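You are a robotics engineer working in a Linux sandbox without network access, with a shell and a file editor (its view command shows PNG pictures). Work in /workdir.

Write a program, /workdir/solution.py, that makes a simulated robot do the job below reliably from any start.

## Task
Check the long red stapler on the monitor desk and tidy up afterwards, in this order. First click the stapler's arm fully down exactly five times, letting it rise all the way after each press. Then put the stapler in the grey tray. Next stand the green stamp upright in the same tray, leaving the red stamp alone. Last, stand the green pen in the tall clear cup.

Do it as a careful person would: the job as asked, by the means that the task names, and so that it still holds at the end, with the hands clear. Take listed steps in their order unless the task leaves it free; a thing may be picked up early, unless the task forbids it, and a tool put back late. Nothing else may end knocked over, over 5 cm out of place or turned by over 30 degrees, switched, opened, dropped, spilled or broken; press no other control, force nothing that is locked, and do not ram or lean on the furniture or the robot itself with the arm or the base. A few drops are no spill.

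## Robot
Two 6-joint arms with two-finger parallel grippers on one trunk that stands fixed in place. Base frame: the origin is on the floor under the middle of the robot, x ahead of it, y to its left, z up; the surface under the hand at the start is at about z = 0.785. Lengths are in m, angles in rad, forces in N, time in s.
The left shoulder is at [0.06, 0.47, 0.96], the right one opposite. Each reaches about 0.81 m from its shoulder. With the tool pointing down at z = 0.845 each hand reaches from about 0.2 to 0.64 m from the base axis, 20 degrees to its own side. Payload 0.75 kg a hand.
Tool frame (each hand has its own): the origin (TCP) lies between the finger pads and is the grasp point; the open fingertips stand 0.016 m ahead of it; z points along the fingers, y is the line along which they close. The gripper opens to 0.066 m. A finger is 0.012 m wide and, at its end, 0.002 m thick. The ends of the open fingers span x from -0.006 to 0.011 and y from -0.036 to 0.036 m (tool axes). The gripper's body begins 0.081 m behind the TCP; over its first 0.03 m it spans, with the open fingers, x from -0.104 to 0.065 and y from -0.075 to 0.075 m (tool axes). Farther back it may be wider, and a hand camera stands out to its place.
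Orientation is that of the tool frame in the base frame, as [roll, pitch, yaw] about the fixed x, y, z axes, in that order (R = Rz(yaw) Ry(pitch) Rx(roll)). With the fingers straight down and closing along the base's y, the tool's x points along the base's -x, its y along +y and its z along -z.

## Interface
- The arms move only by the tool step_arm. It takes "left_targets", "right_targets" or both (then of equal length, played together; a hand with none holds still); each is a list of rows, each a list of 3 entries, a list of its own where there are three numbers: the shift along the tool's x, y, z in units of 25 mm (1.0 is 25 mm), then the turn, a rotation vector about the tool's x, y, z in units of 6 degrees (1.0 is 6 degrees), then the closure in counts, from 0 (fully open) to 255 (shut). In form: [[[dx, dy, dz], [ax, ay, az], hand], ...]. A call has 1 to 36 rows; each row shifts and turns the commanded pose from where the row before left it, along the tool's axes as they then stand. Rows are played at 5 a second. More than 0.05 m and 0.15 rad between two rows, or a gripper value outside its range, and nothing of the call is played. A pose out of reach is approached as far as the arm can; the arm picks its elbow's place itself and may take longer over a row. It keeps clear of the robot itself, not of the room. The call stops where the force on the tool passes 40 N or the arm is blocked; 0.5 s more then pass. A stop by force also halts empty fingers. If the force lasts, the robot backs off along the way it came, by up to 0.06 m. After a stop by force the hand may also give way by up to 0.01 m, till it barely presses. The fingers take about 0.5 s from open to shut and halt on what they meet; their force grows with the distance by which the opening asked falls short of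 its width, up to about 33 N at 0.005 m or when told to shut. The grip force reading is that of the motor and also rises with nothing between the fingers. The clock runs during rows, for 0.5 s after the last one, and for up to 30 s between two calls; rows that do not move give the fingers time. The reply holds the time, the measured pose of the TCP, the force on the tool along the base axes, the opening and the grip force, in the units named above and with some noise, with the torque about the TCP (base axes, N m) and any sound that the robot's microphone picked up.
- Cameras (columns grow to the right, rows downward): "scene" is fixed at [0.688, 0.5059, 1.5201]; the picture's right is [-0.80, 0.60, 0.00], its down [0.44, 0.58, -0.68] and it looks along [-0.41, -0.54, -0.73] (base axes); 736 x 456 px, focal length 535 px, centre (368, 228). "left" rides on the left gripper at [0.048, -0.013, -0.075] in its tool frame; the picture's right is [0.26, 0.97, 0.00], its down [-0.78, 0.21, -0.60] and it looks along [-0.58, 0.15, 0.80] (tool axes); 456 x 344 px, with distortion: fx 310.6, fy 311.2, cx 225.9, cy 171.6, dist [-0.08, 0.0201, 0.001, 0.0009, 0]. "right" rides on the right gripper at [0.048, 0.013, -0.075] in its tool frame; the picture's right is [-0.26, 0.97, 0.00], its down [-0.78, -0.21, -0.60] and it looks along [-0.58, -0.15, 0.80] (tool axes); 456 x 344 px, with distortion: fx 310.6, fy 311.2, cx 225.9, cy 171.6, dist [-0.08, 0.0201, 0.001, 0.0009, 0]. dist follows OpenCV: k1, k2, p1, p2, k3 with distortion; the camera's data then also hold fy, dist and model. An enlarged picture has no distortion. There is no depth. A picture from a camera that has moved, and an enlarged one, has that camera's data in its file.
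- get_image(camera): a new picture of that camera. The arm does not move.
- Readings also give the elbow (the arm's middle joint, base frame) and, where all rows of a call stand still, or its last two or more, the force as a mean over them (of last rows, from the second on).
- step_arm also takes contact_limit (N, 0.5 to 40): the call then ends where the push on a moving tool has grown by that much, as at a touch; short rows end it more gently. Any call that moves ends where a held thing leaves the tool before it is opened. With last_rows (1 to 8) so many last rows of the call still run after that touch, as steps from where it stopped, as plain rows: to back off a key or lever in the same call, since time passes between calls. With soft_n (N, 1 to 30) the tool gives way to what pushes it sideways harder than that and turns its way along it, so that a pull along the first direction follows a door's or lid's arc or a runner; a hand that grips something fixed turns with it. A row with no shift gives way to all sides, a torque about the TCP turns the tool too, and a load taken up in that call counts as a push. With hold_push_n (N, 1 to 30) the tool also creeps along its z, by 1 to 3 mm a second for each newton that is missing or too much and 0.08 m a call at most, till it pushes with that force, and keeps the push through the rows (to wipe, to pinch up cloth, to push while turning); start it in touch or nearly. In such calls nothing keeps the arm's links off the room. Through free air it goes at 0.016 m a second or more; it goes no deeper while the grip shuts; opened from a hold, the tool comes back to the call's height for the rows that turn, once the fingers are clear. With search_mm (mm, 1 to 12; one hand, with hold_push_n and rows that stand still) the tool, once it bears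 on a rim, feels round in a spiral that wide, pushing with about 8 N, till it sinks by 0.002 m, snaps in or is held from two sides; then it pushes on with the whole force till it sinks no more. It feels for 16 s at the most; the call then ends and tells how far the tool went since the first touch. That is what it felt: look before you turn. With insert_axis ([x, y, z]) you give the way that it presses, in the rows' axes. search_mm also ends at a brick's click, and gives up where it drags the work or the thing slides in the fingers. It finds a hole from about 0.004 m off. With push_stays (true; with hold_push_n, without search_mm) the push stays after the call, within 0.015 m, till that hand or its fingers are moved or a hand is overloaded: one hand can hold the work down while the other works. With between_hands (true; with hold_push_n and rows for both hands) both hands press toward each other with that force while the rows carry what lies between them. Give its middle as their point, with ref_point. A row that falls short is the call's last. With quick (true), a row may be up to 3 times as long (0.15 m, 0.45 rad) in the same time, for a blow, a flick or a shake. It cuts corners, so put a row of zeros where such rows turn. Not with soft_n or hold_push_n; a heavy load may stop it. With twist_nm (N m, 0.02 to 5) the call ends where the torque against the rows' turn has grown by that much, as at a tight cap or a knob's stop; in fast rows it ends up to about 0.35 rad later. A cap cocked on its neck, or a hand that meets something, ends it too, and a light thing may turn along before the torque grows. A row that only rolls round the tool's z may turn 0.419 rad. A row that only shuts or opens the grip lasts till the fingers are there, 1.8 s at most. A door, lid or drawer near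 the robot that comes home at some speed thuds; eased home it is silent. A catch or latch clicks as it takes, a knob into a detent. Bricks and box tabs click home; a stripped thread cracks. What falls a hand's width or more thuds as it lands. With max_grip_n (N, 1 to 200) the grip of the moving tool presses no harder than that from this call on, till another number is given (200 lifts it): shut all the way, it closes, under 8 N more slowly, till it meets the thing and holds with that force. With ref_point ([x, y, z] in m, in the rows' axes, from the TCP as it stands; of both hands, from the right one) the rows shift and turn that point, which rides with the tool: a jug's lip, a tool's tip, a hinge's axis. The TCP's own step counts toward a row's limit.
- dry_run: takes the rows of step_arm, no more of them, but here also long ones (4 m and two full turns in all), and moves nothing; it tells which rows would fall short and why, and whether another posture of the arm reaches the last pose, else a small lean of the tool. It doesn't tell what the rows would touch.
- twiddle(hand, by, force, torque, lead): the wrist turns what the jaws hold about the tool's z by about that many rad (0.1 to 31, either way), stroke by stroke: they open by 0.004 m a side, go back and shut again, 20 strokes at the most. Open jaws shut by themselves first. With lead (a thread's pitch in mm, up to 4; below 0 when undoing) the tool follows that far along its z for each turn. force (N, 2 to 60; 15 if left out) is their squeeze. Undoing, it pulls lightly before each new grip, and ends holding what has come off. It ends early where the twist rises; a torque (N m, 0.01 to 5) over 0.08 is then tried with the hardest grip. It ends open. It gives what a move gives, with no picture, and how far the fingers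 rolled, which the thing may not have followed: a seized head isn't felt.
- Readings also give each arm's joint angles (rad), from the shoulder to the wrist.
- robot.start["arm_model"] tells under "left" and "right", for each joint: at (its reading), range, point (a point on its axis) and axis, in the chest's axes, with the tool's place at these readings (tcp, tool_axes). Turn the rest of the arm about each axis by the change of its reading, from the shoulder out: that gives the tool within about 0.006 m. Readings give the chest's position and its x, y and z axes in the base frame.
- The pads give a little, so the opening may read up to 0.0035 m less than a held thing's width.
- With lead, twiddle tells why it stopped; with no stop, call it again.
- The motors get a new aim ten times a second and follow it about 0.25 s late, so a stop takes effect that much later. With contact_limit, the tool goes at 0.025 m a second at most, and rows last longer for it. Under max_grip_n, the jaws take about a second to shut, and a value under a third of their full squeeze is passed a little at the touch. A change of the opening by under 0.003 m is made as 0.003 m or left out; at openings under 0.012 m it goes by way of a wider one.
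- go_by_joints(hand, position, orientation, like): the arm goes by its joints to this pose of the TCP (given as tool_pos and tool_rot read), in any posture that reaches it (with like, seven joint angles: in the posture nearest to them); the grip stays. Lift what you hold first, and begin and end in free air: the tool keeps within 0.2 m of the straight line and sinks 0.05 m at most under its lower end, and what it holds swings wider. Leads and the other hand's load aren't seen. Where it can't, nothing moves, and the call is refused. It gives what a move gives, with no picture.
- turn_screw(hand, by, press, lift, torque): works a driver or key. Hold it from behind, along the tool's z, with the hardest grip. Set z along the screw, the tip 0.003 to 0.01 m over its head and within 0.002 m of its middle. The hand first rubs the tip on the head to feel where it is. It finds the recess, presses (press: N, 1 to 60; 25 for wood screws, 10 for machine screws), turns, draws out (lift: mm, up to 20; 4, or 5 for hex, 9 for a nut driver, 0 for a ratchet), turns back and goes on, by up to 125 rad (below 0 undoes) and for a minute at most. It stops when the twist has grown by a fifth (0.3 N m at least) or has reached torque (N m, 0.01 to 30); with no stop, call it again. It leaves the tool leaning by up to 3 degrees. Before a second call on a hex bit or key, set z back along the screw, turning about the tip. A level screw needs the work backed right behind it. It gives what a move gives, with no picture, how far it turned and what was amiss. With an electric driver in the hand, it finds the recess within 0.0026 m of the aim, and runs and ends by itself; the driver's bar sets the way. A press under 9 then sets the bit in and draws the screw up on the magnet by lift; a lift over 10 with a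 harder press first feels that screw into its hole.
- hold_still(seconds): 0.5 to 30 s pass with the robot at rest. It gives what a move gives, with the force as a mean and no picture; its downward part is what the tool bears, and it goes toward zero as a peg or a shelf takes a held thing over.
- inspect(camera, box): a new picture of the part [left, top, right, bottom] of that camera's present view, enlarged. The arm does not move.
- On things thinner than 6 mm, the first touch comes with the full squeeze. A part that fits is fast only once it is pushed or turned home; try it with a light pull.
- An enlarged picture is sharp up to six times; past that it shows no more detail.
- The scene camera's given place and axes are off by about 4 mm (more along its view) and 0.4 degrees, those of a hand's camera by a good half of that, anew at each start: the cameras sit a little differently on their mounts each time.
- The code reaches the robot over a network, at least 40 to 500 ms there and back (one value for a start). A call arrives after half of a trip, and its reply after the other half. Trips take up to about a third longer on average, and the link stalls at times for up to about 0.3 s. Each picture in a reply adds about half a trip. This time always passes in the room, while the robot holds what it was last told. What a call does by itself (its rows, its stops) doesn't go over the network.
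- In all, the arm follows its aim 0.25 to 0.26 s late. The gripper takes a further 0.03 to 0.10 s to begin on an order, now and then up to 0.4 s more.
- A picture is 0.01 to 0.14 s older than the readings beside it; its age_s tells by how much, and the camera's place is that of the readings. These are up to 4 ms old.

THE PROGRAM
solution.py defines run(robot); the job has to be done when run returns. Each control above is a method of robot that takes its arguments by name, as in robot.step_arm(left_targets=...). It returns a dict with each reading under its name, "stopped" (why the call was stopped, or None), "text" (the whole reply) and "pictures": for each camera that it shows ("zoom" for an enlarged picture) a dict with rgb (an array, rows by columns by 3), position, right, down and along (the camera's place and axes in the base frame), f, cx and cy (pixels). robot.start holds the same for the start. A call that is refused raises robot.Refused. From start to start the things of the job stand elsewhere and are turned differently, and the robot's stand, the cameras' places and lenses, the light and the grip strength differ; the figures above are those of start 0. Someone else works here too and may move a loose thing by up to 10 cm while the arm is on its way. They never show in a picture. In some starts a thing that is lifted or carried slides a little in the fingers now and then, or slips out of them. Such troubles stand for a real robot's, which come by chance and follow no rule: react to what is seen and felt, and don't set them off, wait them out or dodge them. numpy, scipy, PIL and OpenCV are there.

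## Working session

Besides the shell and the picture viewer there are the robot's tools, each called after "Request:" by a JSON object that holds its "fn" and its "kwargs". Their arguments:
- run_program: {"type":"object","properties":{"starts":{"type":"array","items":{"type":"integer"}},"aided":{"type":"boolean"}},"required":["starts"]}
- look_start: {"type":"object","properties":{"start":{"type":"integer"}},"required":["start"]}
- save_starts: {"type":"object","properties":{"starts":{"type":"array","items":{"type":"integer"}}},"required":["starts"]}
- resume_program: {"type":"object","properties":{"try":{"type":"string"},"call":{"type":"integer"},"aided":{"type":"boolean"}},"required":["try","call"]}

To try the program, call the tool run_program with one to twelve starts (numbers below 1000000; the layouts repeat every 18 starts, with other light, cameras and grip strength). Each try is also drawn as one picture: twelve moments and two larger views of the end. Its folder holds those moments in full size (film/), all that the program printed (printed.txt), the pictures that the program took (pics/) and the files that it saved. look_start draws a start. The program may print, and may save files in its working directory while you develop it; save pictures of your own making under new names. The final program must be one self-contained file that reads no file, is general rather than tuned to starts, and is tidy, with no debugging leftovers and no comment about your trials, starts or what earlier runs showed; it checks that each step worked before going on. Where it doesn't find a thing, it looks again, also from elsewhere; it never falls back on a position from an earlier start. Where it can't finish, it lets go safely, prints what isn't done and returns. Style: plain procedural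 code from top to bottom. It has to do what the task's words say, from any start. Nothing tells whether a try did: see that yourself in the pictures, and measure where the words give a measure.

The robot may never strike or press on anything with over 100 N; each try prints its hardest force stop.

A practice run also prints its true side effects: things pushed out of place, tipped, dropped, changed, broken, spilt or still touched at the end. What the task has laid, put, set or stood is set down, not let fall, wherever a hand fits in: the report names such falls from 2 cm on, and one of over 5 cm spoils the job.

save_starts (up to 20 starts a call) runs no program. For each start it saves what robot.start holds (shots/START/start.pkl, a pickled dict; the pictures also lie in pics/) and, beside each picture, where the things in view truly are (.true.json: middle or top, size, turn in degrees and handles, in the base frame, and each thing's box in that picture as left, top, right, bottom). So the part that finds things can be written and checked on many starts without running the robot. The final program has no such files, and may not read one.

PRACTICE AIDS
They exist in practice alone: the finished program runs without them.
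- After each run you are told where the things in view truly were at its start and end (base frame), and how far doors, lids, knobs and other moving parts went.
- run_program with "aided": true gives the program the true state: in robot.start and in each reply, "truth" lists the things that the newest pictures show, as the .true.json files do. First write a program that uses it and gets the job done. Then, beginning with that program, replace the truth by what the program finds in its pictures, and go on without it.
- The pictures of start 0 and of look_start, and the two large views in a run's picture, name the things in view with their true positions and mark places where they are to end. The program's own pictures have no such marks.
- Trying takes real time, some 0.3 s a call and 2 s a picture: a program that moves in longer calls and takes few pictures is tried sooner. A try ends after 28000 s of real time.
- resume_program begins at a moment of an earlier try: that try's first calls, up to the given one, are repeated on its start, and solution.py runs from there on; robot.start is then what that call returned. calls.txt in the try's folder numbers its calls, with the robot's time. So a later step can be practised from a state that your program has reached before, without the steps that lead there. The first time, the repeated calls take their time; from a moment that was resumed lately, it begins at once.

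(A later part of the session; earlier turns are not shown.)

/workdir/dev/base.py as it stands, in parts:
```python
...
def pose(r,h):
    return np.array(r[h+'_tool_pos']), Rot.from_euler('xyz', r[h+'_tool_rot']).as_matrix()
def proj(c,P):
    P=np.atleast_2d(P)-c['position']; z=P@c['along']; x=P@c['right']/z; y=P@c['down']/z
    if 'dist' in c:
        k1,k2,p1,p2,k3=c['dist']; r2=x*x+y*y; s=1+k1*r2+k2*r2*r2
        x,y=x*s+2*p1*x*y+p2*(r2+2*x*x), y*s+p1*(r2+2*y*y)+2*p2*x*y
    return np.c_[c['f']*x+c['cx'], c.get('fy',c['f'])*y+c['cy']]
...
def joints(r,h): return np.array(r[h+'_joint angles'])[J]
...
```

Request:
{"fn": "run_program", "kwargs": {"starts": [0,1,5,8,11,14], "aided": true}}

```text
start 0: the program ran to its end; ended at 192 s after 94 calls; force stops 0; side effects: none; picture: runs/005_start0/film.png
truly, at the start (base frame, m): stapler arm middle [0.43, 0.045, 0.826], turned to -0.0 degrees (shut 0.0, open 9.0); stapler middle [0.431, 0.045, 0.801], turned -166.0 degrees; scrap tray top [0.316, -0.136, 0.788], turned 102.0 degrees; passed stamp middle [0.56, 0.03, 0.82], turned -90.0 degrees; pen middle [0.431, 0.227, 0.79], turned -89.0 degrees; tall sample cup middle [0.383, 0.149, 0.828], turned -108.0 degrees; scrap tray middle [0.316, -0.136, 0.796], turned 102.0 degrees; computer power button middle [0.627, 0.235, 0.914], slid to -0.0 (shut 0.0, open 0.004); reject stamp middle [0.53, 0.3, 0.82], turned -90.0 degrees
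truly, at the end (base frame, m): stapler arm middle [0.43, 0.045, 0.826], turned to -0.0 degrees (shut 0.0, open 9.0); stapler middle [0.431, 0.045, 0.801], turned -166.0 degrees; scrap tray top [0.316, -0.136, 0.788], turned 102.0 degrees; passed stamp middle [0.56, 0.03, 0.82], turned -90.0 degrees; pen middle [0.431, 0.227, 0.79], turned -89.0 degrees; tall sample cup middle [0.383, 0.149, 0.828], turned -108.0 degrees; scrap tray middle [0.316, -0.136, 0.796], turned 102.0 degrees; die plug knob middle [0.513, -0.494, 1.052], slid to 0.0 (shut 0.0, open 0.035); melt flow tester start button middle [0.369, -0.542, 0.847], slid to -0.0 (shut 0.0, open 0.004); reject stamp middle [0.53, 0.3, 0.82], turned -90.0 degrees; melt flow tester heat button middle [0.369, -0.576, 0.847], slid to -0.0 (shut 0.0, open 0.004); melt flow tester purge button middle [0.369, -0.61, 0.847], slid to -0.0 (shut 0.0, open 0.004); computer power button middle [0.627, 0.235, 0.914], slid to -0.0 (shut 0.0, open 0.004)
truly, parts that move: stapler arm turns from 0 (shut) to 9 (open) degrees: -0 at the start, -0 to -0 on the way, -0 at the end; computer power button slides from 0 (shut) to 4 (open) mm: -0 at the start, -0 to -0 on the way, -0 at the end; die plug knob slides from 0 (shut) to 35 (open) mm: 0 at the start, 0 to 0 on the way, 0 at the end; melt flow tester start button slides from 0 (shut) to 4 (open) mm: -0 at the start, -0 to -0 on the way, -0 at the end; melt flow tester heat button slides from 0 (shut) to 4 (open) mm: -0 at the start, -0 to -0 on the way, -0 at the end; melt flow tester purge button slides from 0 (shut) to 4 (open) mm: -0 at the start, -0 to -0 on the way, -0 at the end

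start 1: the program ran to its end; ended at 159 s after 94 calls; force stops 0; side effects: none; picture: runs/005_start1/film.png
truly, at the start (base frame, m): stapler arm middle [0.474, 0.143, 0.826], turned to -0.0 degrees (shut 0.0, open 9.0); stapler middle [0.474, 0.144, 0.801], turned -107.0 degrees; scrap tray top [0.359, -0.178, 0.788], turned -41.0 degrees; passed stamp middle [0.56, 0.03, 0.82], turned -90.0 degrees; pen middle [0.308, 0.183, 0.79], turned -131.0 degrees; tall sample cup middle [0.419, 0.267, 0.828], turned 56.0 degrees; scrap tray middle [0.359, -0.178, 0.796], turned -41.0 degrees; computer power button middle [0.627, 0.235, 0.914], slid to -0.0 (shut 0.0, open 0.004); reject stamp middle [0.53, 0.3, 0.82], turned -90.0 degrees; tied cable bundle middle [0.676, 0.116, 0.799], turned -78.0 degrees
truly, at the end (base frame, m): stapler arm middle [0.474, 0.143, 0.826], turned to -0.0 degrees (shut 0.0, open 9.0); stapler middle [0.474, 0.144, 0.801], turned -107.0 degrees; scrap tray top [0.359, -0.178, 0.788], turned -41.0 degrees; passed stamp middle [0.56, 0.03, 0.82], turned -90.0 degrees; pen middle [0.308, 0.183, 0.79], turned -131.0 degrees; tall sample cup middle [0.419, 0.267, 0.828], turned 56.0 degrees; scrap tray middle [0.359, -0.178, 0.796], turned -41.0 degrees; die plug knob middle [0.513, -0.494, 1.052], slid to 0.0 (shut 0.0, open 0.035); melt flow tester start button middle [0.369, -0.542, 0.847], slid to -0.0 (shut 0.0, open 0.004); reject stamp middle [0.53, 0.3, 0.82], turned -90.0 degrees; melt flow tester heat button middle [0.369, -0.576, 0.847], slid to -0.0 (shut 0.0, open 0.004)
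truly, parts that move: stapler arm turns from 0 (shut) to 9 (open) degrees: -0 at the start, -0 to -0 on the way, -0 at the end; computer power button slides from 0 (shut) to 4 (open) mm: -0 at the start, -0 to -0 on the way, -0 at the end; melt flow tester start button slides from 0 (shut) to 4 (open) mm: -0 at the start, -0 to -0 on the way, -0 at the end; melt flow tester heat button slides from 0 (shut) to 4 (open) mm: -0 at the start, -0 to -0 on the way, -0 at the end; die plug knob slides from 0 (shut) to 35 (open) mm: 0 at the start, 0 to 0 on the way, 0 at the end

start 5: the program ran to its end; ended at 155 s after 94 calls; force stops 0; side effects: none; picture: runs/005_start5/film.png
truly, at the start (base frame, m): stapler arm middle [0.322, 0.008, 0.826], turned to -0.0 degrees (shut 0.0, open 9.0); stapler middle [0.321, 0.009, 0.801], turned -21.0 degrees; scrap tray top [0.32, -0.19, 0.788], turned 58.0 degrees; passed stamp middle [0.51, -0.02, 0.82], turned -90.0 degrees; pen middle [0.277, 0.222, 0.79], turned 3.0 degrees; tall sample cup middle [0.367, 0.106, 0.828], turned 85.0 degrees; scrap tray middle [0.32, -0.19, 0.796], turned 58.0 degrees; computer power button middle [0.577, 0.185, 0.914], slid to -0.0 (shut 0.0, open 0.004); reject stamp middle [0.48, 0.25, 0.82], turned -90.0 degrees; tied cable bundle middle [0.626, 0.066, 0.799], turned -78.0 degrees; power adapter middle [0.615, -0.095, 0.801], turned -98.0 degrees
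truly, at the end (base frame, m): stapler arm middle [0.322, 0.008, 0.826], turned to -0.0 degrees (shut 0.0, open 9.0); stapler middle [0.321, 0.009, 0.801], turned -21.0 degrees; scrap tray top [0.32, -0.19, 0.788], turned 58.0 degrees; passed stamp middle [0.51, -0.02, 0.82], turned -90.0 degrees; pen middle [0.277, 0.222, 0.79], turned 3.0 degrees; tall sample cup middle [0.367, 0.106, 0.828], turned 85.0 degrees; scrap tray middle [0.32, -0.19, 0.796], turned 58.0 degrees; reject stamp middle [0.48, 0.25, 0.82], turned -90.0 degrees; melt flow tester start button middle [0.319, -0.592, 0.847], slid to -0.0 (shut 0.0, open 0.004); computer power button middle [0.577, 0.185, 0.914], slid to -0.0 (shut 0.0, open 0.004); melt flow tester heat button middle [0.319, -0.626, 0.847], slid to -0.0 (shut 0.0, open 0.004)
truly, parts that move: stapler arm turns from 0 (shut) to 9 (open) degrees: -0 at the start, -0 to -0 on the way, -0 at the end; computer power button slides from 0 (shut) to 4 (open) mm: -0 at the start, -0 to -0 on the way, -0 at the end; melt flow tester start button slides from 0 (shut) to 4 (open) mm: -0 at the start, -0 to -0 on the way, -0 at the end; melt flow tester heat button slides from 0 (shut) to 4 (open) mm: -0 at the start, -0 to -0 on the way, -0 at the end

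start 8: the program ran to its end; ended at 156 s after 94 calls; force stops 0; side effects: none; picture: runs/005_start8/film.png
truly, at the start (base frame, m): stapler arm middle [0.382, -0.002, 0.826], turned to -0.0 degrees (shut 0.0, open 9.0); stapler middle [0.381, -0.001, 0.801], turned -42.0 degrees; scrap tray top [0.377, -0.225, 0.788], turned 101.0 degrees; passed stamp middle [0.56, -0.02, 0.82], turned -90.0 degrees; pen middle [0.274, 0.152, 0.79], turned 54.0 degrees; tall sample cup middle [0.434, 0.198, 0.828], turned 90.0 degrees; scrap tray middle [0.377, -0.225, 0.796], turned 101.0 degrees; reject stamp middle [0.53, 0.25, 0.82], turned -90.0 degrees; computer power button middle [0.627, 0.185, 0.914], slid to -0.0 (shut 0.0, open 0.004); power adapter middle [0.665, -0.095, 0.801], turned -98.0 degrees
truly, at the end (base frame, m): stapler arm middle [0.382, -0.002, 0.826], turned to -0.0 degrees (shut 0.0, open 9.0); stapler middle [0.381, -0.001, 0.801], turned -42.0 degrees; scrap tray top [0.377, -0.225, 0.788], turned 101.0 degrees; passed stamp middle [0.56, -0.02, 0.82], turned -90.0 degrees; pen middle [0.274, 0.152, 0.79], turned 54.0 degrees; tall sample cup middle [0.434, 0.198, 0.828], turned 90.0 degrees; scrap tray middle [0.377, -0.225, 0.796], turned 101.0 degrees; die plug knob middle [0.513, -0.544, 1.052], slid to 0.0 (shut 0.0, open 0.035); reject stamp middle [0.53, 0.25, 0.82], turned -90.0 degrees
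truly, parts that move: stapler arm turns from 0 (shut) to 9 (open) degrees: -0 at the start, -0 to -0 on the way, -0 at the end; computer power button slides from 0 (shut) to 4 (open) mm: -0 at the start, -0 to -0 on the way, -0 at the end; die plug knob slides from 0 (shut) to 35 (open) mm: 0 at the start, 0 to 0 on the way, 0 at the end

start 11: the program ran to its end; ended at 167 s after 94 calls; force stops 0; side effects: none; picture: runs/005_start11/film.png
truly, at the start (base frame, m): stapler arm middle [0.404, -0.028, 0.826], turned to -0.0 degrees (shut 0.0, open 9.0); stapler middle [0.403, -0.028, 0.801], turned 12.0 degrees; scrap tray top [0.326, -0.183, 0.788], turned 2.0 degrees; passed stamp middle [0.51, -0.02, 0.82], turned -90.0 degrees; pen middle [0.218, 0.132, 0.79], turned -78.0 degrees; tall sample cup middle [0.35, 0.23, 0.828], turned -16.0 degrees; computer power button middle [0.577, 0.185, 0.914], slid to -0.0 (shut 0.0, open 0.004); reject stamp middle [0.48, 0.25, 0.82], turned -90.0 degrees; scrap tray middle [0.326, -0.183, 0.796], turned 2.0 degrees; tied cable bundle middle [0.626, 0.066, 0.799], turned -78.0 degrees
truly, at the end (base frame, m): stapler arm middle [0.404, -0.028, 0.826], turned to -0.0 degrees (shut 0.0, open 9.0); stapler middle [0.403, -0.028, 0.801], turned 12.0 degrees; scrap tray top [0.326, -0.183, 0.788], turned 2.0 degrees; passed stamp middle [0.51, -0.02, 0.82], turned -90.0 degrees; pen middle [0.218, 0.132, 0.79], turned -78.0 degrees; tall sample cup middle [0.35, 0.23, 0.828], turned -16.0 degrees; scrap tray middle [0.326, -0.183, 0.796], turned 2.0 degrees; die plug knob middle [0.463, -0.544, 1.052], slid to 0.0 (shut 0.0, open 0.035); reject stamp middle [0.48, 0.25, 0.82],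 turned -90.0 degrees; computer power button middle [0.577, 0.185, 0.914], slid to -0.0 (shut 0.0, open 0.004); melt flow tester start button middle [0.319, -0.592, 0.847], slid to -0.0 (shut 0.0, open 0.004); melt flow tester heat button middle [0.319, -0.626, 0.847], slid to -0.0 (shut 0.0, open 0.004); computer monitor middle [0.685, 0.485, 1.062], turned -90.0 degrees
truly, parts that move: stapler arm turns from 0 (shut) to 9 (open) degrees: -0 at the start, -0 to -0 on the way, -0 at the end; computer power button slides from 0 (shut) to 4 (open) mm: -0 at the start, -0 to -0 on the way, -0 at the end; melt flow tester start button slides from 0 (shut) to 4 (open) mm: -0 at the start, -0 to -0 on the way, -0 at the end; die plug knob slides from 0 (shut) to 35 (open) mm: 0 at the start, 0 to 0 on the way, 0 at the end; melt flow tester heat button slides from 0 (shut) to 4 (open) mm: -0 at the start, -0 to -0 on the way, -0 at the end

start 14: the program ran to its end; ended at 165 s after 94 calls; force stops 0; side effects: none; picture: runs/005_start14/film.png
truly, at the start (base frame, m): stapler arm middle [0.488, -0.045, 0.826], turned to -0.0 degrees (shut 0.0, open 9.0); stapler middle [0.487, -0.045, 0.801], turned -5.0 degrees; scrap tray top [0.428, -0.201, 0.788], turned 165.0 degrees; passed stamp middle [0.61, 0.03, 0.82], turned -90.0 degrees; pen middle [0.326, 0.099, 0.79], turned -89.0 degrees; tall sample cup middle [0.489, 0.235, 0.828], turned 0.0 degrees; scrap tray middle [0.428, -0.201, 0.796], turned 165.0 degrees; reject stamp middle [0.58, 0.3, 0.82], turned -90.0 degrees; computer power button middle [0.677, 0.235, 0.914], slid to -0.0 (shut 0.0, open 0.004)
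truly, at the end (base frame, m): stapler arm middle [0.488, -0.045, 0.826], turned to -0.0 degrees (shut 0.0, open 9.0); stapler middle [0.487, -0.045, 0.801], turned -5.0 degrees; scrap tray top [0.428, -0.201, 0.788], turned 165.0 degrees; passed stamp middle [0.61, 0.03, 0.82], turned -90.0 degrees; pen middle [0.326, 0.099, 0.79], turned -89.0 degrees; tall sample cup middle [0.489, 0.235, 0.828], turned 0.0 degrees; scrap tray middle [0.428, -0.201, 0.796], turned 165.0 degrees
truly, parts that move: stapler arm turns from 0 (shut) to 9 (open) degrees: -0 at the start, -0 to -0 on the way, -0 at the end; computer power button slides from 0 (shut) to 4 (open) mm: -0 at the start, -0 to -0 on the way, -0 at the end; melt flow tester start button slides from 0 (shut) to 4 (open) mm: -0 at the start, -0 to -0 on the way, -0 at the end; melt flow tester heat button slides from 0 (shut) to 4 (open) mm: -0 at the start, -0 to -0 on the way, -0 at the end
```

```bash
cd /workdir; ls -d runs/*; ls runs/005*/; cat runs/00[5-9]*/printed.txt runs/010*/printed.txt| cut -c1-200
```

```text
runs/002_start2
runs/003_start2
runs/004_start2
runs/005_start0
runs/005_start1
runs/005_start11
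runs/005_start14
runs/005_start5
runs/005_start8
runs/005_start0/:
calls.txt
data.pkl
film
film.png
pics
printed.txt
solution.py

runs/005_start1/:
calls.txt
data.pkl
film
film.png
pics
printed.txt
solution.py

runs/005_start11/:
calls.txt
data.pkl
film
film.png
pics
printed.txt
solution.py

runs/005_start14/:
calls.txt
data.pkl
film
film.png
pics
printed.txt
solution.py

runs/005_start5/:
calls.txt
data.pkl
film
film.png
pics
printed.txt
solution.py

runs/005_start8/:
calls.txt
data.pkl
film
film.png
pics
printed.txt
solution.pycat: 'runs/010*/printed.txt': No such file or directory
```

```bash
cd /workdir; python3 - <<'EOF'
import pickle,numpy as np,cv2
ims=[]
for s in [0,1,5,8,11,14]:
    st,out=pickle.load(open(f'runs/005_start{s}/data.pkl','rb'))
    ims.append([cv2.resize(o[1]['rgb'],(300,186),interpolation=cv2.INTER_AREA) for o in out[1:6]])
    for t in out[-1][3]+sum([o[3] for o in out],[]):
        if t['name'] in('computer monitor',) : m=t
cv2.imwrite('dev/s.png',np.vstack([np.hstack(r) for r in ims])[:,:,::-1])
print(m)
names={}
for s in [0]:
    st,out=pickle.load(open(f'runs/005_start{s}/data.pkl','rb'))
    for o in out:
        for t in o[3]: names[t['name']]=t
for n,t in names.items():
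    if n not in('stapler','stapler arm','pen','scrap tray'):print(t)
st,out=pickle.load(open(f'runs/005_start8/data.pkl','rb'))
a=[cv2.resize(o[1]['rgb'],(304,230),interpolation=cv2.INTER_AREA) for o in out[6:]][4:24]
cv2.imwrite('dev/s2.png',np.vstack([np.hstack(a[i:i+5]) for i in range(0,20,5)])[:,:,::-1])
EOF
```

```text
{'name': 'computer monitor', 'centre': [0.685, 0.485, 1.062], 'size': [0.77, 0.21, 0.563], 'yaw': -90.0, 'tilt': 0, 'foot_top_z': [0.781, 1.344]}
{'name': 'passed stamp', 'centre': [0.56, 0.03, 0.82], 'size': [0.054, 0.028, 0.07], 'yaw': -90.0, 'tilt': 0, 'foot_top_z': [0.785, 0.855]}
{'name': 'tall sample cup', 'centre': [0.383, 0.149, 0.828], 'size': [0.04, 0.038, 0.085], 'yaw': -108.0, 'tilt': 0, 'foot_top_z': [0.785, 0.87]}
{'name': 'die plug knob', 'centre': [0.513, -0.494, 1.052], 'handles': [[0.478, -0.494, 1.052]], 'moves': 'slides', 'axis': [-1.0, 0.0, 0.0], 'now': 0.0, 'shut_open': [0.0, 0.035]}
{'name': 'reject stamp', 'centre': [0.53, 0.3, 0.82], 'size': [0.054, 0.028, 0.07], 'yaw': -90.0, 'tilt': 0, 'foot_top_z': [0.785, 0.855]}
{'name': 'computer power button', 'centre': [0.627, 0.235, 0.914], 'handles': [[0.624, 0.235, 0.915]], 'moves': 'slides', 'axis': [0.99, 0.0, -0.14], 'now': -0.0, 'shut_open': [0.0, 0.004]}
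{'name': 'tied cable bundle', 'centre': [0.676, 0.116, 0.799], 'size': [0.158, 0.058, 0.033], 'yaw': -78.0, 'tilt': 2, 'foot_top_z': [0.779, 0.819]}
{'name': 'power adapter', 'centre': [0.665, -0.045, 0.801], 'size': [0.1, 0.052, 0.032], 'yaw': -98.0, 'tilt': 0, 'foot_top_z': [0.785, 0.817]}
{'name': 'computer monitor', 'centre': [0.735, 0.535, 1.062], 'size': [0.77, 0.21, 0.563], 'yaw': -90.0, 'tilt': 0, 'foot_top_z': [0.781, 1.344]}
{'name': 'adapter cord', 'centre': [0.717, -0.204, 0.789], 'corners': [[0.832, -0.272, 0.788], [0.658, -0.098, 0.798], [0.647, -0.119, 0.793], [0.832, -0.272, 0.788]], 'top_z': 0.798}
{'name': 'tied data lead', 'centre': [0.789, 0.332, 0.805], 'size': [0.19, 0.109, 0.039], 'yaw': -78.0, 'tilt': 0, 'foot_top_z': [0.785, 0.825]}
```

View /workdir/dev/s.png

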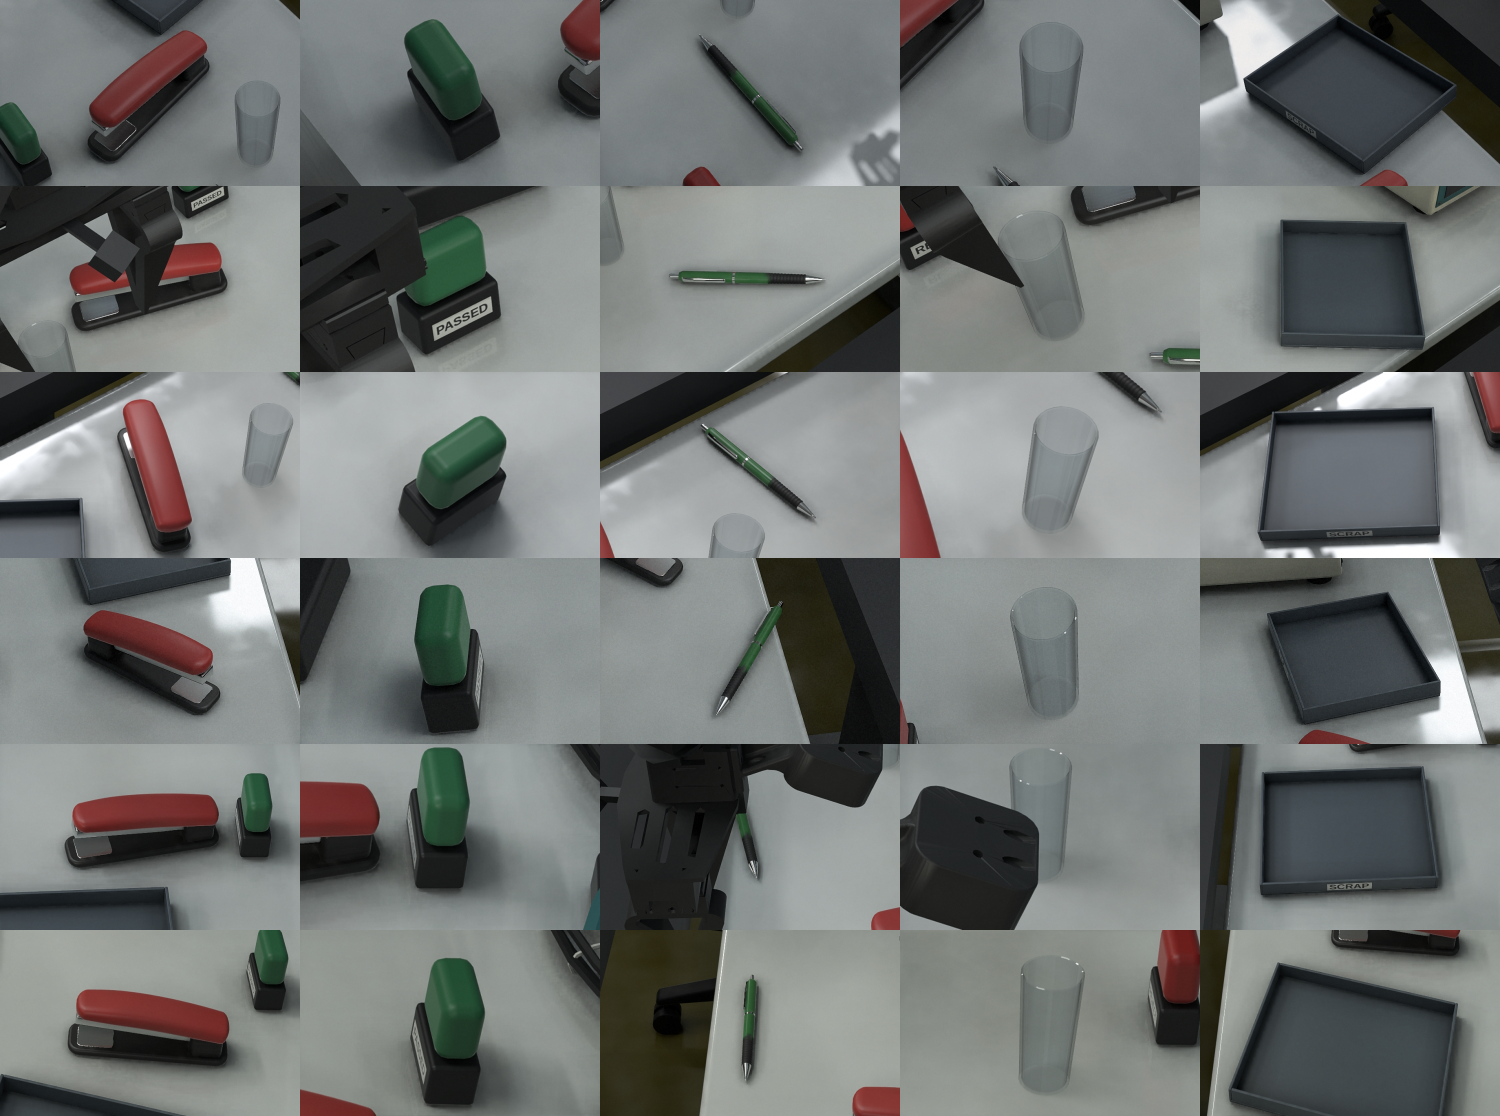

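View /workdir/dev/s2.png

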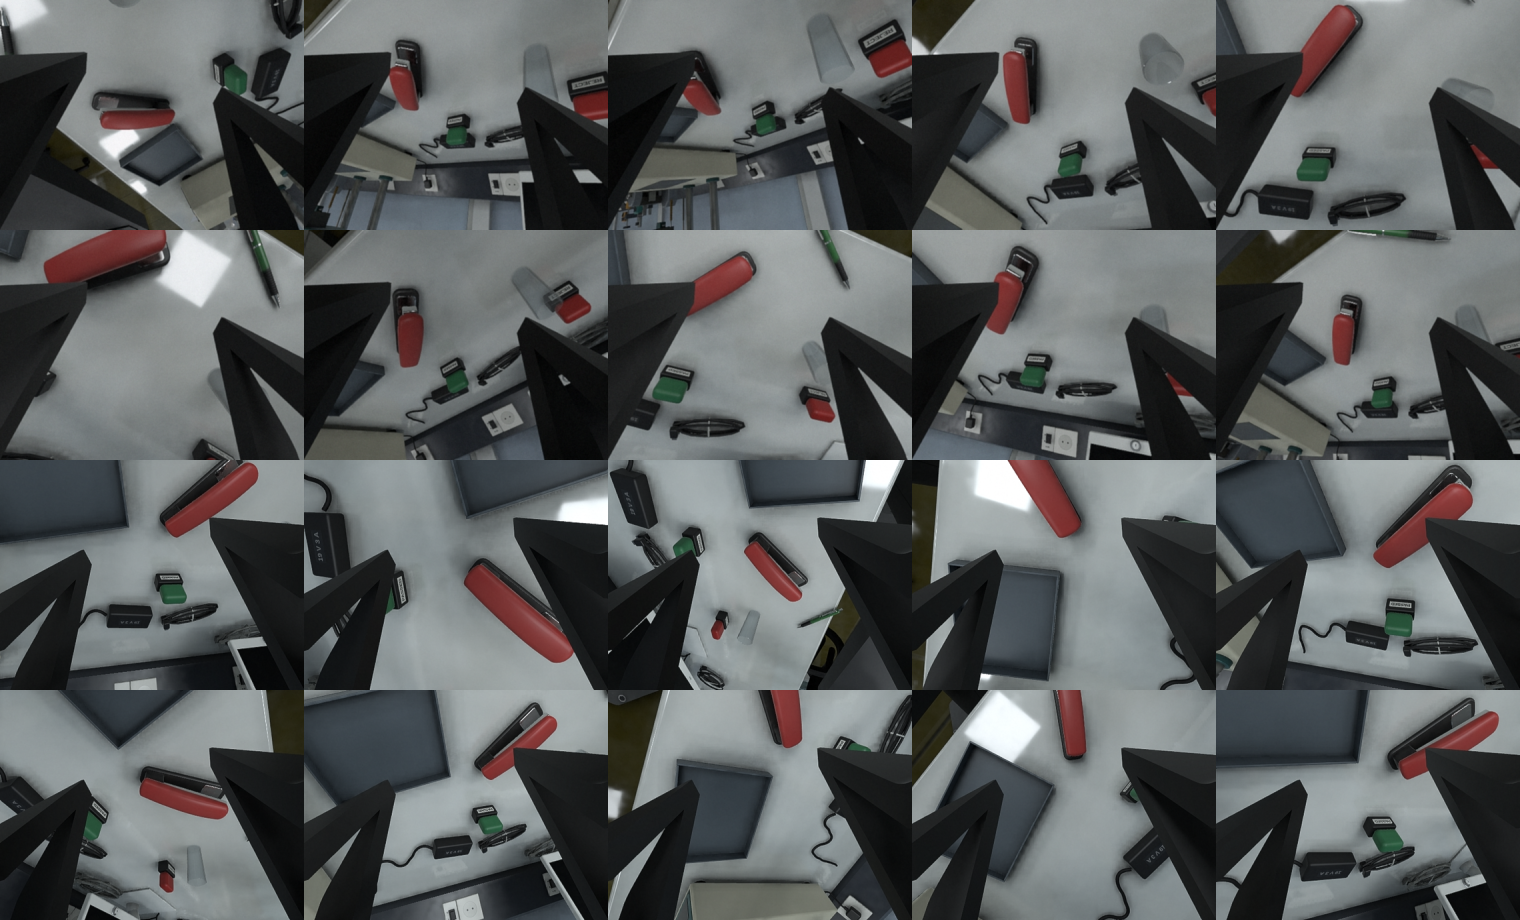

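```bash
cd /workdir; cat > dev/fitshape.py <<'EOF'
import sys;sys.path.insert(0,'dev')
from base import *
from scipy.optimize import least_squares
T=0.785
def load():
    return {s:pickle.load(open(f'runs/005_start{s}/data.pkl','rb')) for s in [0,1,5,8,11,14]}
def feat(rgb):
    a=rgb.astype(np.float32);g=a.mean(2);w=a[(g>np.percentile(g,60))&(a.max(2)<245)&(np.ptp(a,axis=2)<0.3*g)];w=np.median(w,0);a=a/w
    return a[...,0]-np.maximum(a[...,1],a[...,2]),a[...,1]-np.maximum(a[...,0],a[...,2]),a.mean(2)
def contour(F,uv,frac=0.35):
    F=cv2.GaussianBlur(F,(0,0),0.8);u,v=uv
    n,l,st,c=cv2.connectedComponentsWithStats((F>0.05).astype(np.uint8))
    k=1+np.argmax(st[1:,4]/(1+np.hypot(*(c[1:]-uv).T)/30)**2)
    thr=frac*np.median(F[l==k]);m=((F>thr)&(cv2.dilate((l==k).astype(np.uint8),np.ones((5,5)))>0)).astype(np.uint8)
    return max(cv2.findContours(m,0,1)[0],key=len)[::4,0].astype(float)
A=np.linspace(0,2*np.pi,180,endpoint=False);N=np.c_[np.cos(A),np.sin(A)]
def sd(c,S,pose,pts,sh):
    x,y,a=pose;R=Rot.from_euler('z',a).as_matrix();P=S[:,:3]@R.T+[x,y,T]
    uv=proj(c,P)+sh;r=S[:,3]*c['f']/((P-c['position'])@c['along'])
    return (pts@N.T-(uv@N.T+r[:,None]).max(0)).max(1)+0.4
def truth(out,st,n):
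    for t in st['truth']+sum([o[3] for o in out],[]):
        if t['name']==n and 'centre' in t:return t
if __name__=='__main__':
  D=load()
  for name,k,S0,mirx in [('stapler',0,[[-62,8,27,6],[-62,8,36,7],[-20,9,45,8],[15,9,48,8],[45,8,49,7],[66,7,48,6],[66,7,45,5],[20,10,40,6]],0),('passed stamp',1,[[16,4,63,7],[17,5,41,6]],1)]:
    obs=[]
    for s,(st,out) in D.items():
        t=truth(out,st,name);ps=np.r_[t['centre'][:2],np.radians(t['yaw']+180)]
        for o in out:
            if o[0]==name and s!=1:
                c=o[1];uv=proj(c,np.r_[ps[:2],T+0.045])[0];obs.append((c,ps,contour(feat(c['rgb'])[k],uv)))
    import glob,json
    c=json.load(open('runs/002_start2/pics/00%d_zoom.json'%(k+1)));c={a:np.array(b) for a,b in c.items()};c['rgb']=cv2.imread('runs/002_start2/pics/00%d_zoom.png'%(k+1))[:,:,::-1]
    ps=np.r_[[0.405,-0.024,np.radians(4)] if k==0 else [0.56,-0.02,np.pi/2]];obs.append((c,ps,contour(feat(c['rgb'])[k],proj(c,np.r_[ps[:2],T+0.045])[0])))
    S0=np.array(S0,float);n=S0.size
    def sph(x):
        S=x[:n].reshape(-1,4)*1e-3;S=np.r_[S,S*[1,-1,1,1]]
        return np.r_[S,S*[-1,1,1,1]] if mirx else S
    def res(x):
        S=sph(x);r=[]
        for i,(c,ps,pts) in enumerate(obs):
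            e=x[n+4*i:n+4*i+4];sc=c['f']/np.linalg.norm(np.r_[ps[:2],T]-c['position'])/1e3
            r+=[sd(c,S*(1+e[3]*1e-3),ps+[0,0,np.radians(e[2])],pts,e[:2]*sc)/sc,e*[.05,.05,1,.3]]
        return np.concatenate(r+[(x[:n]-S0.ravel())*0.05])
    x0=np.r_[S0.ravel(),np.zeros(4*len(obs))]
    for i,(c,ps,pts) in enumerate(obs):
        sc=c['f']/np.linalg.norm(np.r_[ps[:2],T]-c['position'])/1e3
        x0[n+4*i:n+4*i+2]=least_squares(lambda e:sd(c,sph(x0),ps,pts,e*sc),[0,0]).x
    f=least_squares(res,x0,loss='soft_l1',f_scale=0.3,max_nfev=60)
    print(name,np.round(f.x[:n].reshape(-1,4),1).tolist(),'\n',np.round(f.x[n:].reshape(-1,4),1),'rms mm',np.sqrt(np.mean(f.fun**2)))
EOF
time python3 dev/fitshape.py
```

```text
stapler [[-62.2, 10.6, 31.1, 6.5], [-60.9, 6.8, 31.6, 9.6], [-19.6, 10.2, 42.2, 7.6], [15.5, 9.6, 47.7, 8.2], [46.1, 9.5, 48.8, 8.4], [61.3, 6.6, 49.1, 9.2], [65.2, 4.3, 46.1, 6.2], [19.9, 9.8, 41.0, 5.3]] 
 [[  0.3  -9.5   0.7  -0.7]
 [  3.4   4.9  -0.1   0.8]
 [ -3.8  -1.4  -0.4  -0.6]
 [ -4.6 -15.6   0.7  -1.3]
 [  0.9   0.5   1.1   0.3]
 [ -9.1  -3.5  -1.    1.4]] rms mm 0.34732615249885845
passed stamp [[16.7, 4.1, 64.6, 7.7], [15.5, 4.4, 39.1, 7.1]] 
 [[ -1.3  -4.   -0.7  -2.2]
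 [  2.3   7.    1.3   2.1]
 [ -1.9   4.   -0.7  -0. ]
 [ -7.4 -11.6  -0.   -3.4]
 [ -1.8   4.2   0.8   0.4]
 [ -7.4   2.7   1.6   1.6]] rms mm 0.9795557853986578
real	0m3.384s
user	0m4.917s
sys	0m0.272s
```

```bash
cd /workdir; cat > dev/vis.py <<'EOF'
import sys;sys.path.insert(0,'dev')
from base import *
from scipy.spatial import ConvexHull
T=0.785
k=np.arange(120)+.5;zz=1-k/60;BALL=np.c_[np.sqrt(1-zz*zz)*np.cos(2.39996*k),np.sqrt(1-zz*zz)*np.sin(2.39996*k),zz]
def solid(S,mx=False):
    S=np.array(S,float)*1e-3;S=np.r_[S,S*[1,-1,1,1]]
    if mx:S=np.r_[S,S*[-1,1,1,1]]
    P=(S[:,None,:3]+S[:,None,3:]*BALL).reshape(-1,3);return P[ConvexHull(P).vertices]
def ring(r,z):
    a=np.linspace(0,2*np.pi,32,endpoint=False);return np.c_[r*np.cos(a),r*np.sin(a),z+0*a]*1e-3
SPEC={'stapler':[('red',[[-62,10,31,7],[-20,10,42.2,7.6],[15.5,9.6,47.7,8.2],[46,9.5,48.8,8.4],[61.5,6.6,49,9.2],[65,4.3,46,6.2]],0),('dark',[[71,10,4,4],[65,15,4,4]],1)],
 'stamp':[('green',[[16,4,63,7],[16,5,39,7]],1),('dark',[[25,12,2,2],[25,12,26,2]],1)],
 'pen':[('green',[[-60,0,5,4.7],[15,0,5,4.7]],0),('dark',[[25,0,5,5],[50,0,5,5]],0)],
 'tray':[('dark',[[99.5,79.5,0.5,.5],[99.5,79.5,21.5,.5]],1)]}
def build(spec):
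    M={n:[(k,solid(S,mx)) for k,S,mx in ps] for n,ps in spec.items()}
    M['redstamp']=[('red',M['stamp'][0][1]),M['stamp'][1]]
    M['cup']=[('glass',np.r_[ring(16,0),ring(19.5,85)])]
    return M
NAMES={'stapler':'stapler','stamp':'passed stamp','redstamp':'reject stamp','pen':'pen','tray':'scrap tray','cup':'tall sample cup'}
def features(rgb):
    a=rgb.astype(np.float32);g=a.mean(2);w=a[(g>np.percentile(g,60))&(a.max(2)<245)&(np.ptp(a,axis=2)<0.3*g)];a=a/np.median(w,0).astype(np.float32)
    a=cv2.GaussianBlur(a,(0,0),0.7)
    return {'red':np.maximum(a[...,0]-np.maximum(a[...,1],a[...,2]),0)/0.5,'green':np.maximum(a[...,1]-np.maximum(a[...,0],a[...,2]),0)/0.2,'dark':-np.sqrt(np.minimum(a.mean(2),1.2))/0.45,'glass':-a.mean(2)/0.3}
def mat(x,y,a):
    M=np.eye(4);M[:3,:3]=Rot.from_euler('z',a).as_matrix();M[:3,3]=x,y,T;return M
def camM(c):
    M=np.eye(4);M[:3,:3]=Rot.from_matrix(np.c_[c['right'],c['down'],c['along']]).as_matrix();M[:3,3]=c['position'];return M
def pr(c,C,P):
    Q=(P-C[:3,3])@C[:3,:3];return Q[:,:2]/Q[:,2:]*c['f']+[c['cx'],c['cy']],Q
def outline(c,C,P,gap=3):
    uv,Q=pr(c,C,P)
    if Q[:,2].min()<0.02:return None
    i=cv2.convexHull(uv.astype(np.float32),returnPoints=False)[:,0];i=np.r_[i,i[0]]
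    d=np.diff(uv[i],axis=0);L=np.hypot(*d.T);s=np.r_[0,np.cumsum(L)];t=np.arange(gap/2,s[-1],gap);j=np.searchsorted(s,t)-1
    a=((t-s[j])/L[j])[:,None];za,zb=Q[i[j],2:],Q[i[j+1],2:];b=a*za/(a*za+(1-a)*zb)
    return P[i[j]]*(1-b)+P[i[j+1]]*b,uv[i[j]]*(1-a)+uv[i[j+1]]*a,np.c_[d[j,1],-d[j,0]]/L[j,None],uv[i],j,i
def twist(x,c):
    M=np.eye(4);M[:3,:3]=Rot.from_rotvec(x[3:]).as_matrix();M[:3,3]=c+x[:3]-M[:3,:3]@c;return M
def samples(c,C,F,M,poses,block,reach):
    H,W=block.shape;parts=[]
    for n,X in poses.items():
        for pi,(k,P) in enumerate(M[n]):
            o=outline(c,C,P@X[:3,:3].T+X[:3,3])
            if o is not None and len(o[0])>3:parts.append((np.linalg.norm(X[:3,3]-C[:3,3])+pi*1e-4,n,pi,k,o))
    cover=block.copy();out=[]
    for _,n,pi,k,(P,uv,nr,poly,j,i) in sorted(parts,key=lambda p:p[0]):
        off=np.arange(-reach-2,reach+2.01,0.5);g=(uv[:,None]+nr[:,None]*off[:,None]).astype(np.float32)
        ok=cv2.remap(cover,g[...,0],g[...,1],0,borderValue=1)[:,np.abs(off)<=3].max(1)==0
        hid=cv2.remap(block,g[...,0],g[...,1],0,borderValue=1)>0
        p=cv2.remap(F[k],g[...,0],g[...,1],1,borderMode=1);d=(p[:,:-6]-p[:,6:])*~(hid[:,:-6]|hid[:,6:]);o2=off[3:-3]
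        b=np.argmax(np.minimum(d,0.6)*(1-0.5*(o2/(reach+1))**2)+0.05*d,1);r=np.arange(len(b))
        w=np.maximum(d-0.5*d[r,b][:,None],0)*(np.abs(o2-o2[b][:,None])<=2);e=(w*o2).sum(1)/(w.sum(1)+1e-9)
        st=d[r,b];ok&=st>0.12
        if k!='glass':cv2.fillConvexPoly(cover,np.round(poly).astype(np.int32),1)
        if ok.any() and k!='glass':out.append((n,pi,P[ok],uv[ok],nr[ok],e[ok],np.minimum(st[ok]/0.4,1)))
    return out
def grad(c,C,P,nr):
    Q=(P-C[:3,3])@C[:3,:3];return (c['f']/Q[:,2:]*np.c_[nr,-(nr*Q[:,:2]).sum(1)/Q[:,2]])@C[:3,:3].T
def fitcam(c,F,M,poses,block,centre,sig=[.01]*3+[.06]*3,x=None,reaches=(30,20,12,8,5,4,3,3)):
    C0=camM(c);x=np.zeros(6) if x is None else x.copy();Pi=np.diag(1/np.square(sig))
    for reach in reaches:
        C=twist(x,centre)@C0;S=samples(c,C,F,M,poses,block,reach)
        if not S:return x,None,None,S
        P,uv,nr,e,w0=[np.concatenate([s[i] for s in S]) for i in range(2,7)]
        g=grad(c,C,P,nr);Jm=-np.c_[g,np.cross(P-centre,g)];dx=np.zeros(6)
        for it in range(6):
            r=e-Jm@dx;w=w0/(1+(r/(reach/4))**2)/max(1,reach/4)**2/3
            Hs=Jm.T@(Jm*w[:,None])+Pi;dx=np.linalg.solve(Hs,Jm.T@(w*e)-Pi@x)
        x+=dx
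    return x,np.linalg.inv(Hs),e-Jm@dx,S
def draw(c,C,M,poses,scale=1):
    im=cv2.resize(c['rgb'],None,fx=scale,fy=scale,interpolation=cv2.INTER_CUBIC).copy()
    for n,X in poses.items():
        for k,P in M[n]:
            o=outline(c,C,P@X[:3,:3].T+X[:3,3])
            if o is not None:cv2.polylines(im,[np.round(((o[3]+.5)*scale-.5)*16).astype(np.int32)],True,(255,255,0),1,cv2.LINE_AA,4)
    return im
def load():
    D={}
    for s in [0,1,5,8,11,14]:
        st,out=pickle.load(open(f'runs/005_start{s}/data.pkl','rb'));poses={}
        for n,N in NAMES.items():
            for t in st['truth']+sum([o[3] for o in out],[]):
                if t['name']==N and 'centre' in t:poses[n]=mat(*t['centre'][:2],np.radians(t['yaw']+180*(n=='stapler')));break
        D[s]=st,out,poses
    return D
def fingers(out,h):
    g=np.array([o[1]['rgb'].mean(2) for o in out if o[0]==h and o[1]['f']<400]);return cv2.dilate((np.percentile(g,85,axis=0)<70).astype(np.uint8),np.ones((7,7)))
EOF
cat > dev/t1.py <<'EOF'
from vis import *
D=load();M=build(SPEC);res={};ims=[]
for s,(st,out,poses) in D.items():
    for h in ['left','right']:
        block=fingers(out,h)
        for i,o in enumerate(out):
            if o[0]!=h:continue
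            c=o[1];F=features(c['rgb']);p,R=pose(o[2],h);best=None
            for rv in [(0,0,0),(.06,0,0),(-.06,0,0),(0,.06,0),(0,-.06,0)]:
                x,cov,r,S=fitcam(c,F,M,poses,block,p,x=np.r_[0,0,0,R@rv])
                if r is not None and (best is None or (abs(r)<1).sum()>(abs(best[2])<1).sum()):best=x,cov,r,S
            if best is None:continue
            x,cov,r,S=best;res[s,i]=(x,cov,len(r),np.mean(abs(r)<1))
            if s in(8,):
                print(s,h,i,len(r),'%.2f'%np.mean(abs(r)<1),'t(tool)',np.round(R.T@x[:3]*1e3,1),'rot(tool)',np.round(np.degrees(R.T@x[3:]),1),'sd',np.round(np.sqrt(np.diag(cov))*[1e3,1e3,1e3,57,57,57],1)[[0,3]],'q',np.round(joints(o[2],h),1))
                ims.append(draw(c,twist(x,p)@camM(c),M,poses))
pickle.dump(res,open('dev/camfit.pkl','wb'))
ims=[ims[i] for i in (4,6,7,14,16,24)]
cv2.imwrite('dev/s.png',np.vstack([np.hstack(ims[i:i+3]) for i in (0,3)])[:,:,::-1])
EOF
time PYTHONPATH=dev python3 dev/t1.py
```

```text
Traceback (most recent call last):
  File "/workdir/dev/t1.py", line 1, in <module>
    from vis import *
  File "/workdir/dev/vis.py", line 2, in <module>
    from base import *
  File "/workdir/dev/base.py", line 2, in <module>
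    import numpy as np, cv2
ModuleNotFoundError: No module named 'cv2'

real	0m0.202s
user	0m0.212s
sys	0m0.028s
```

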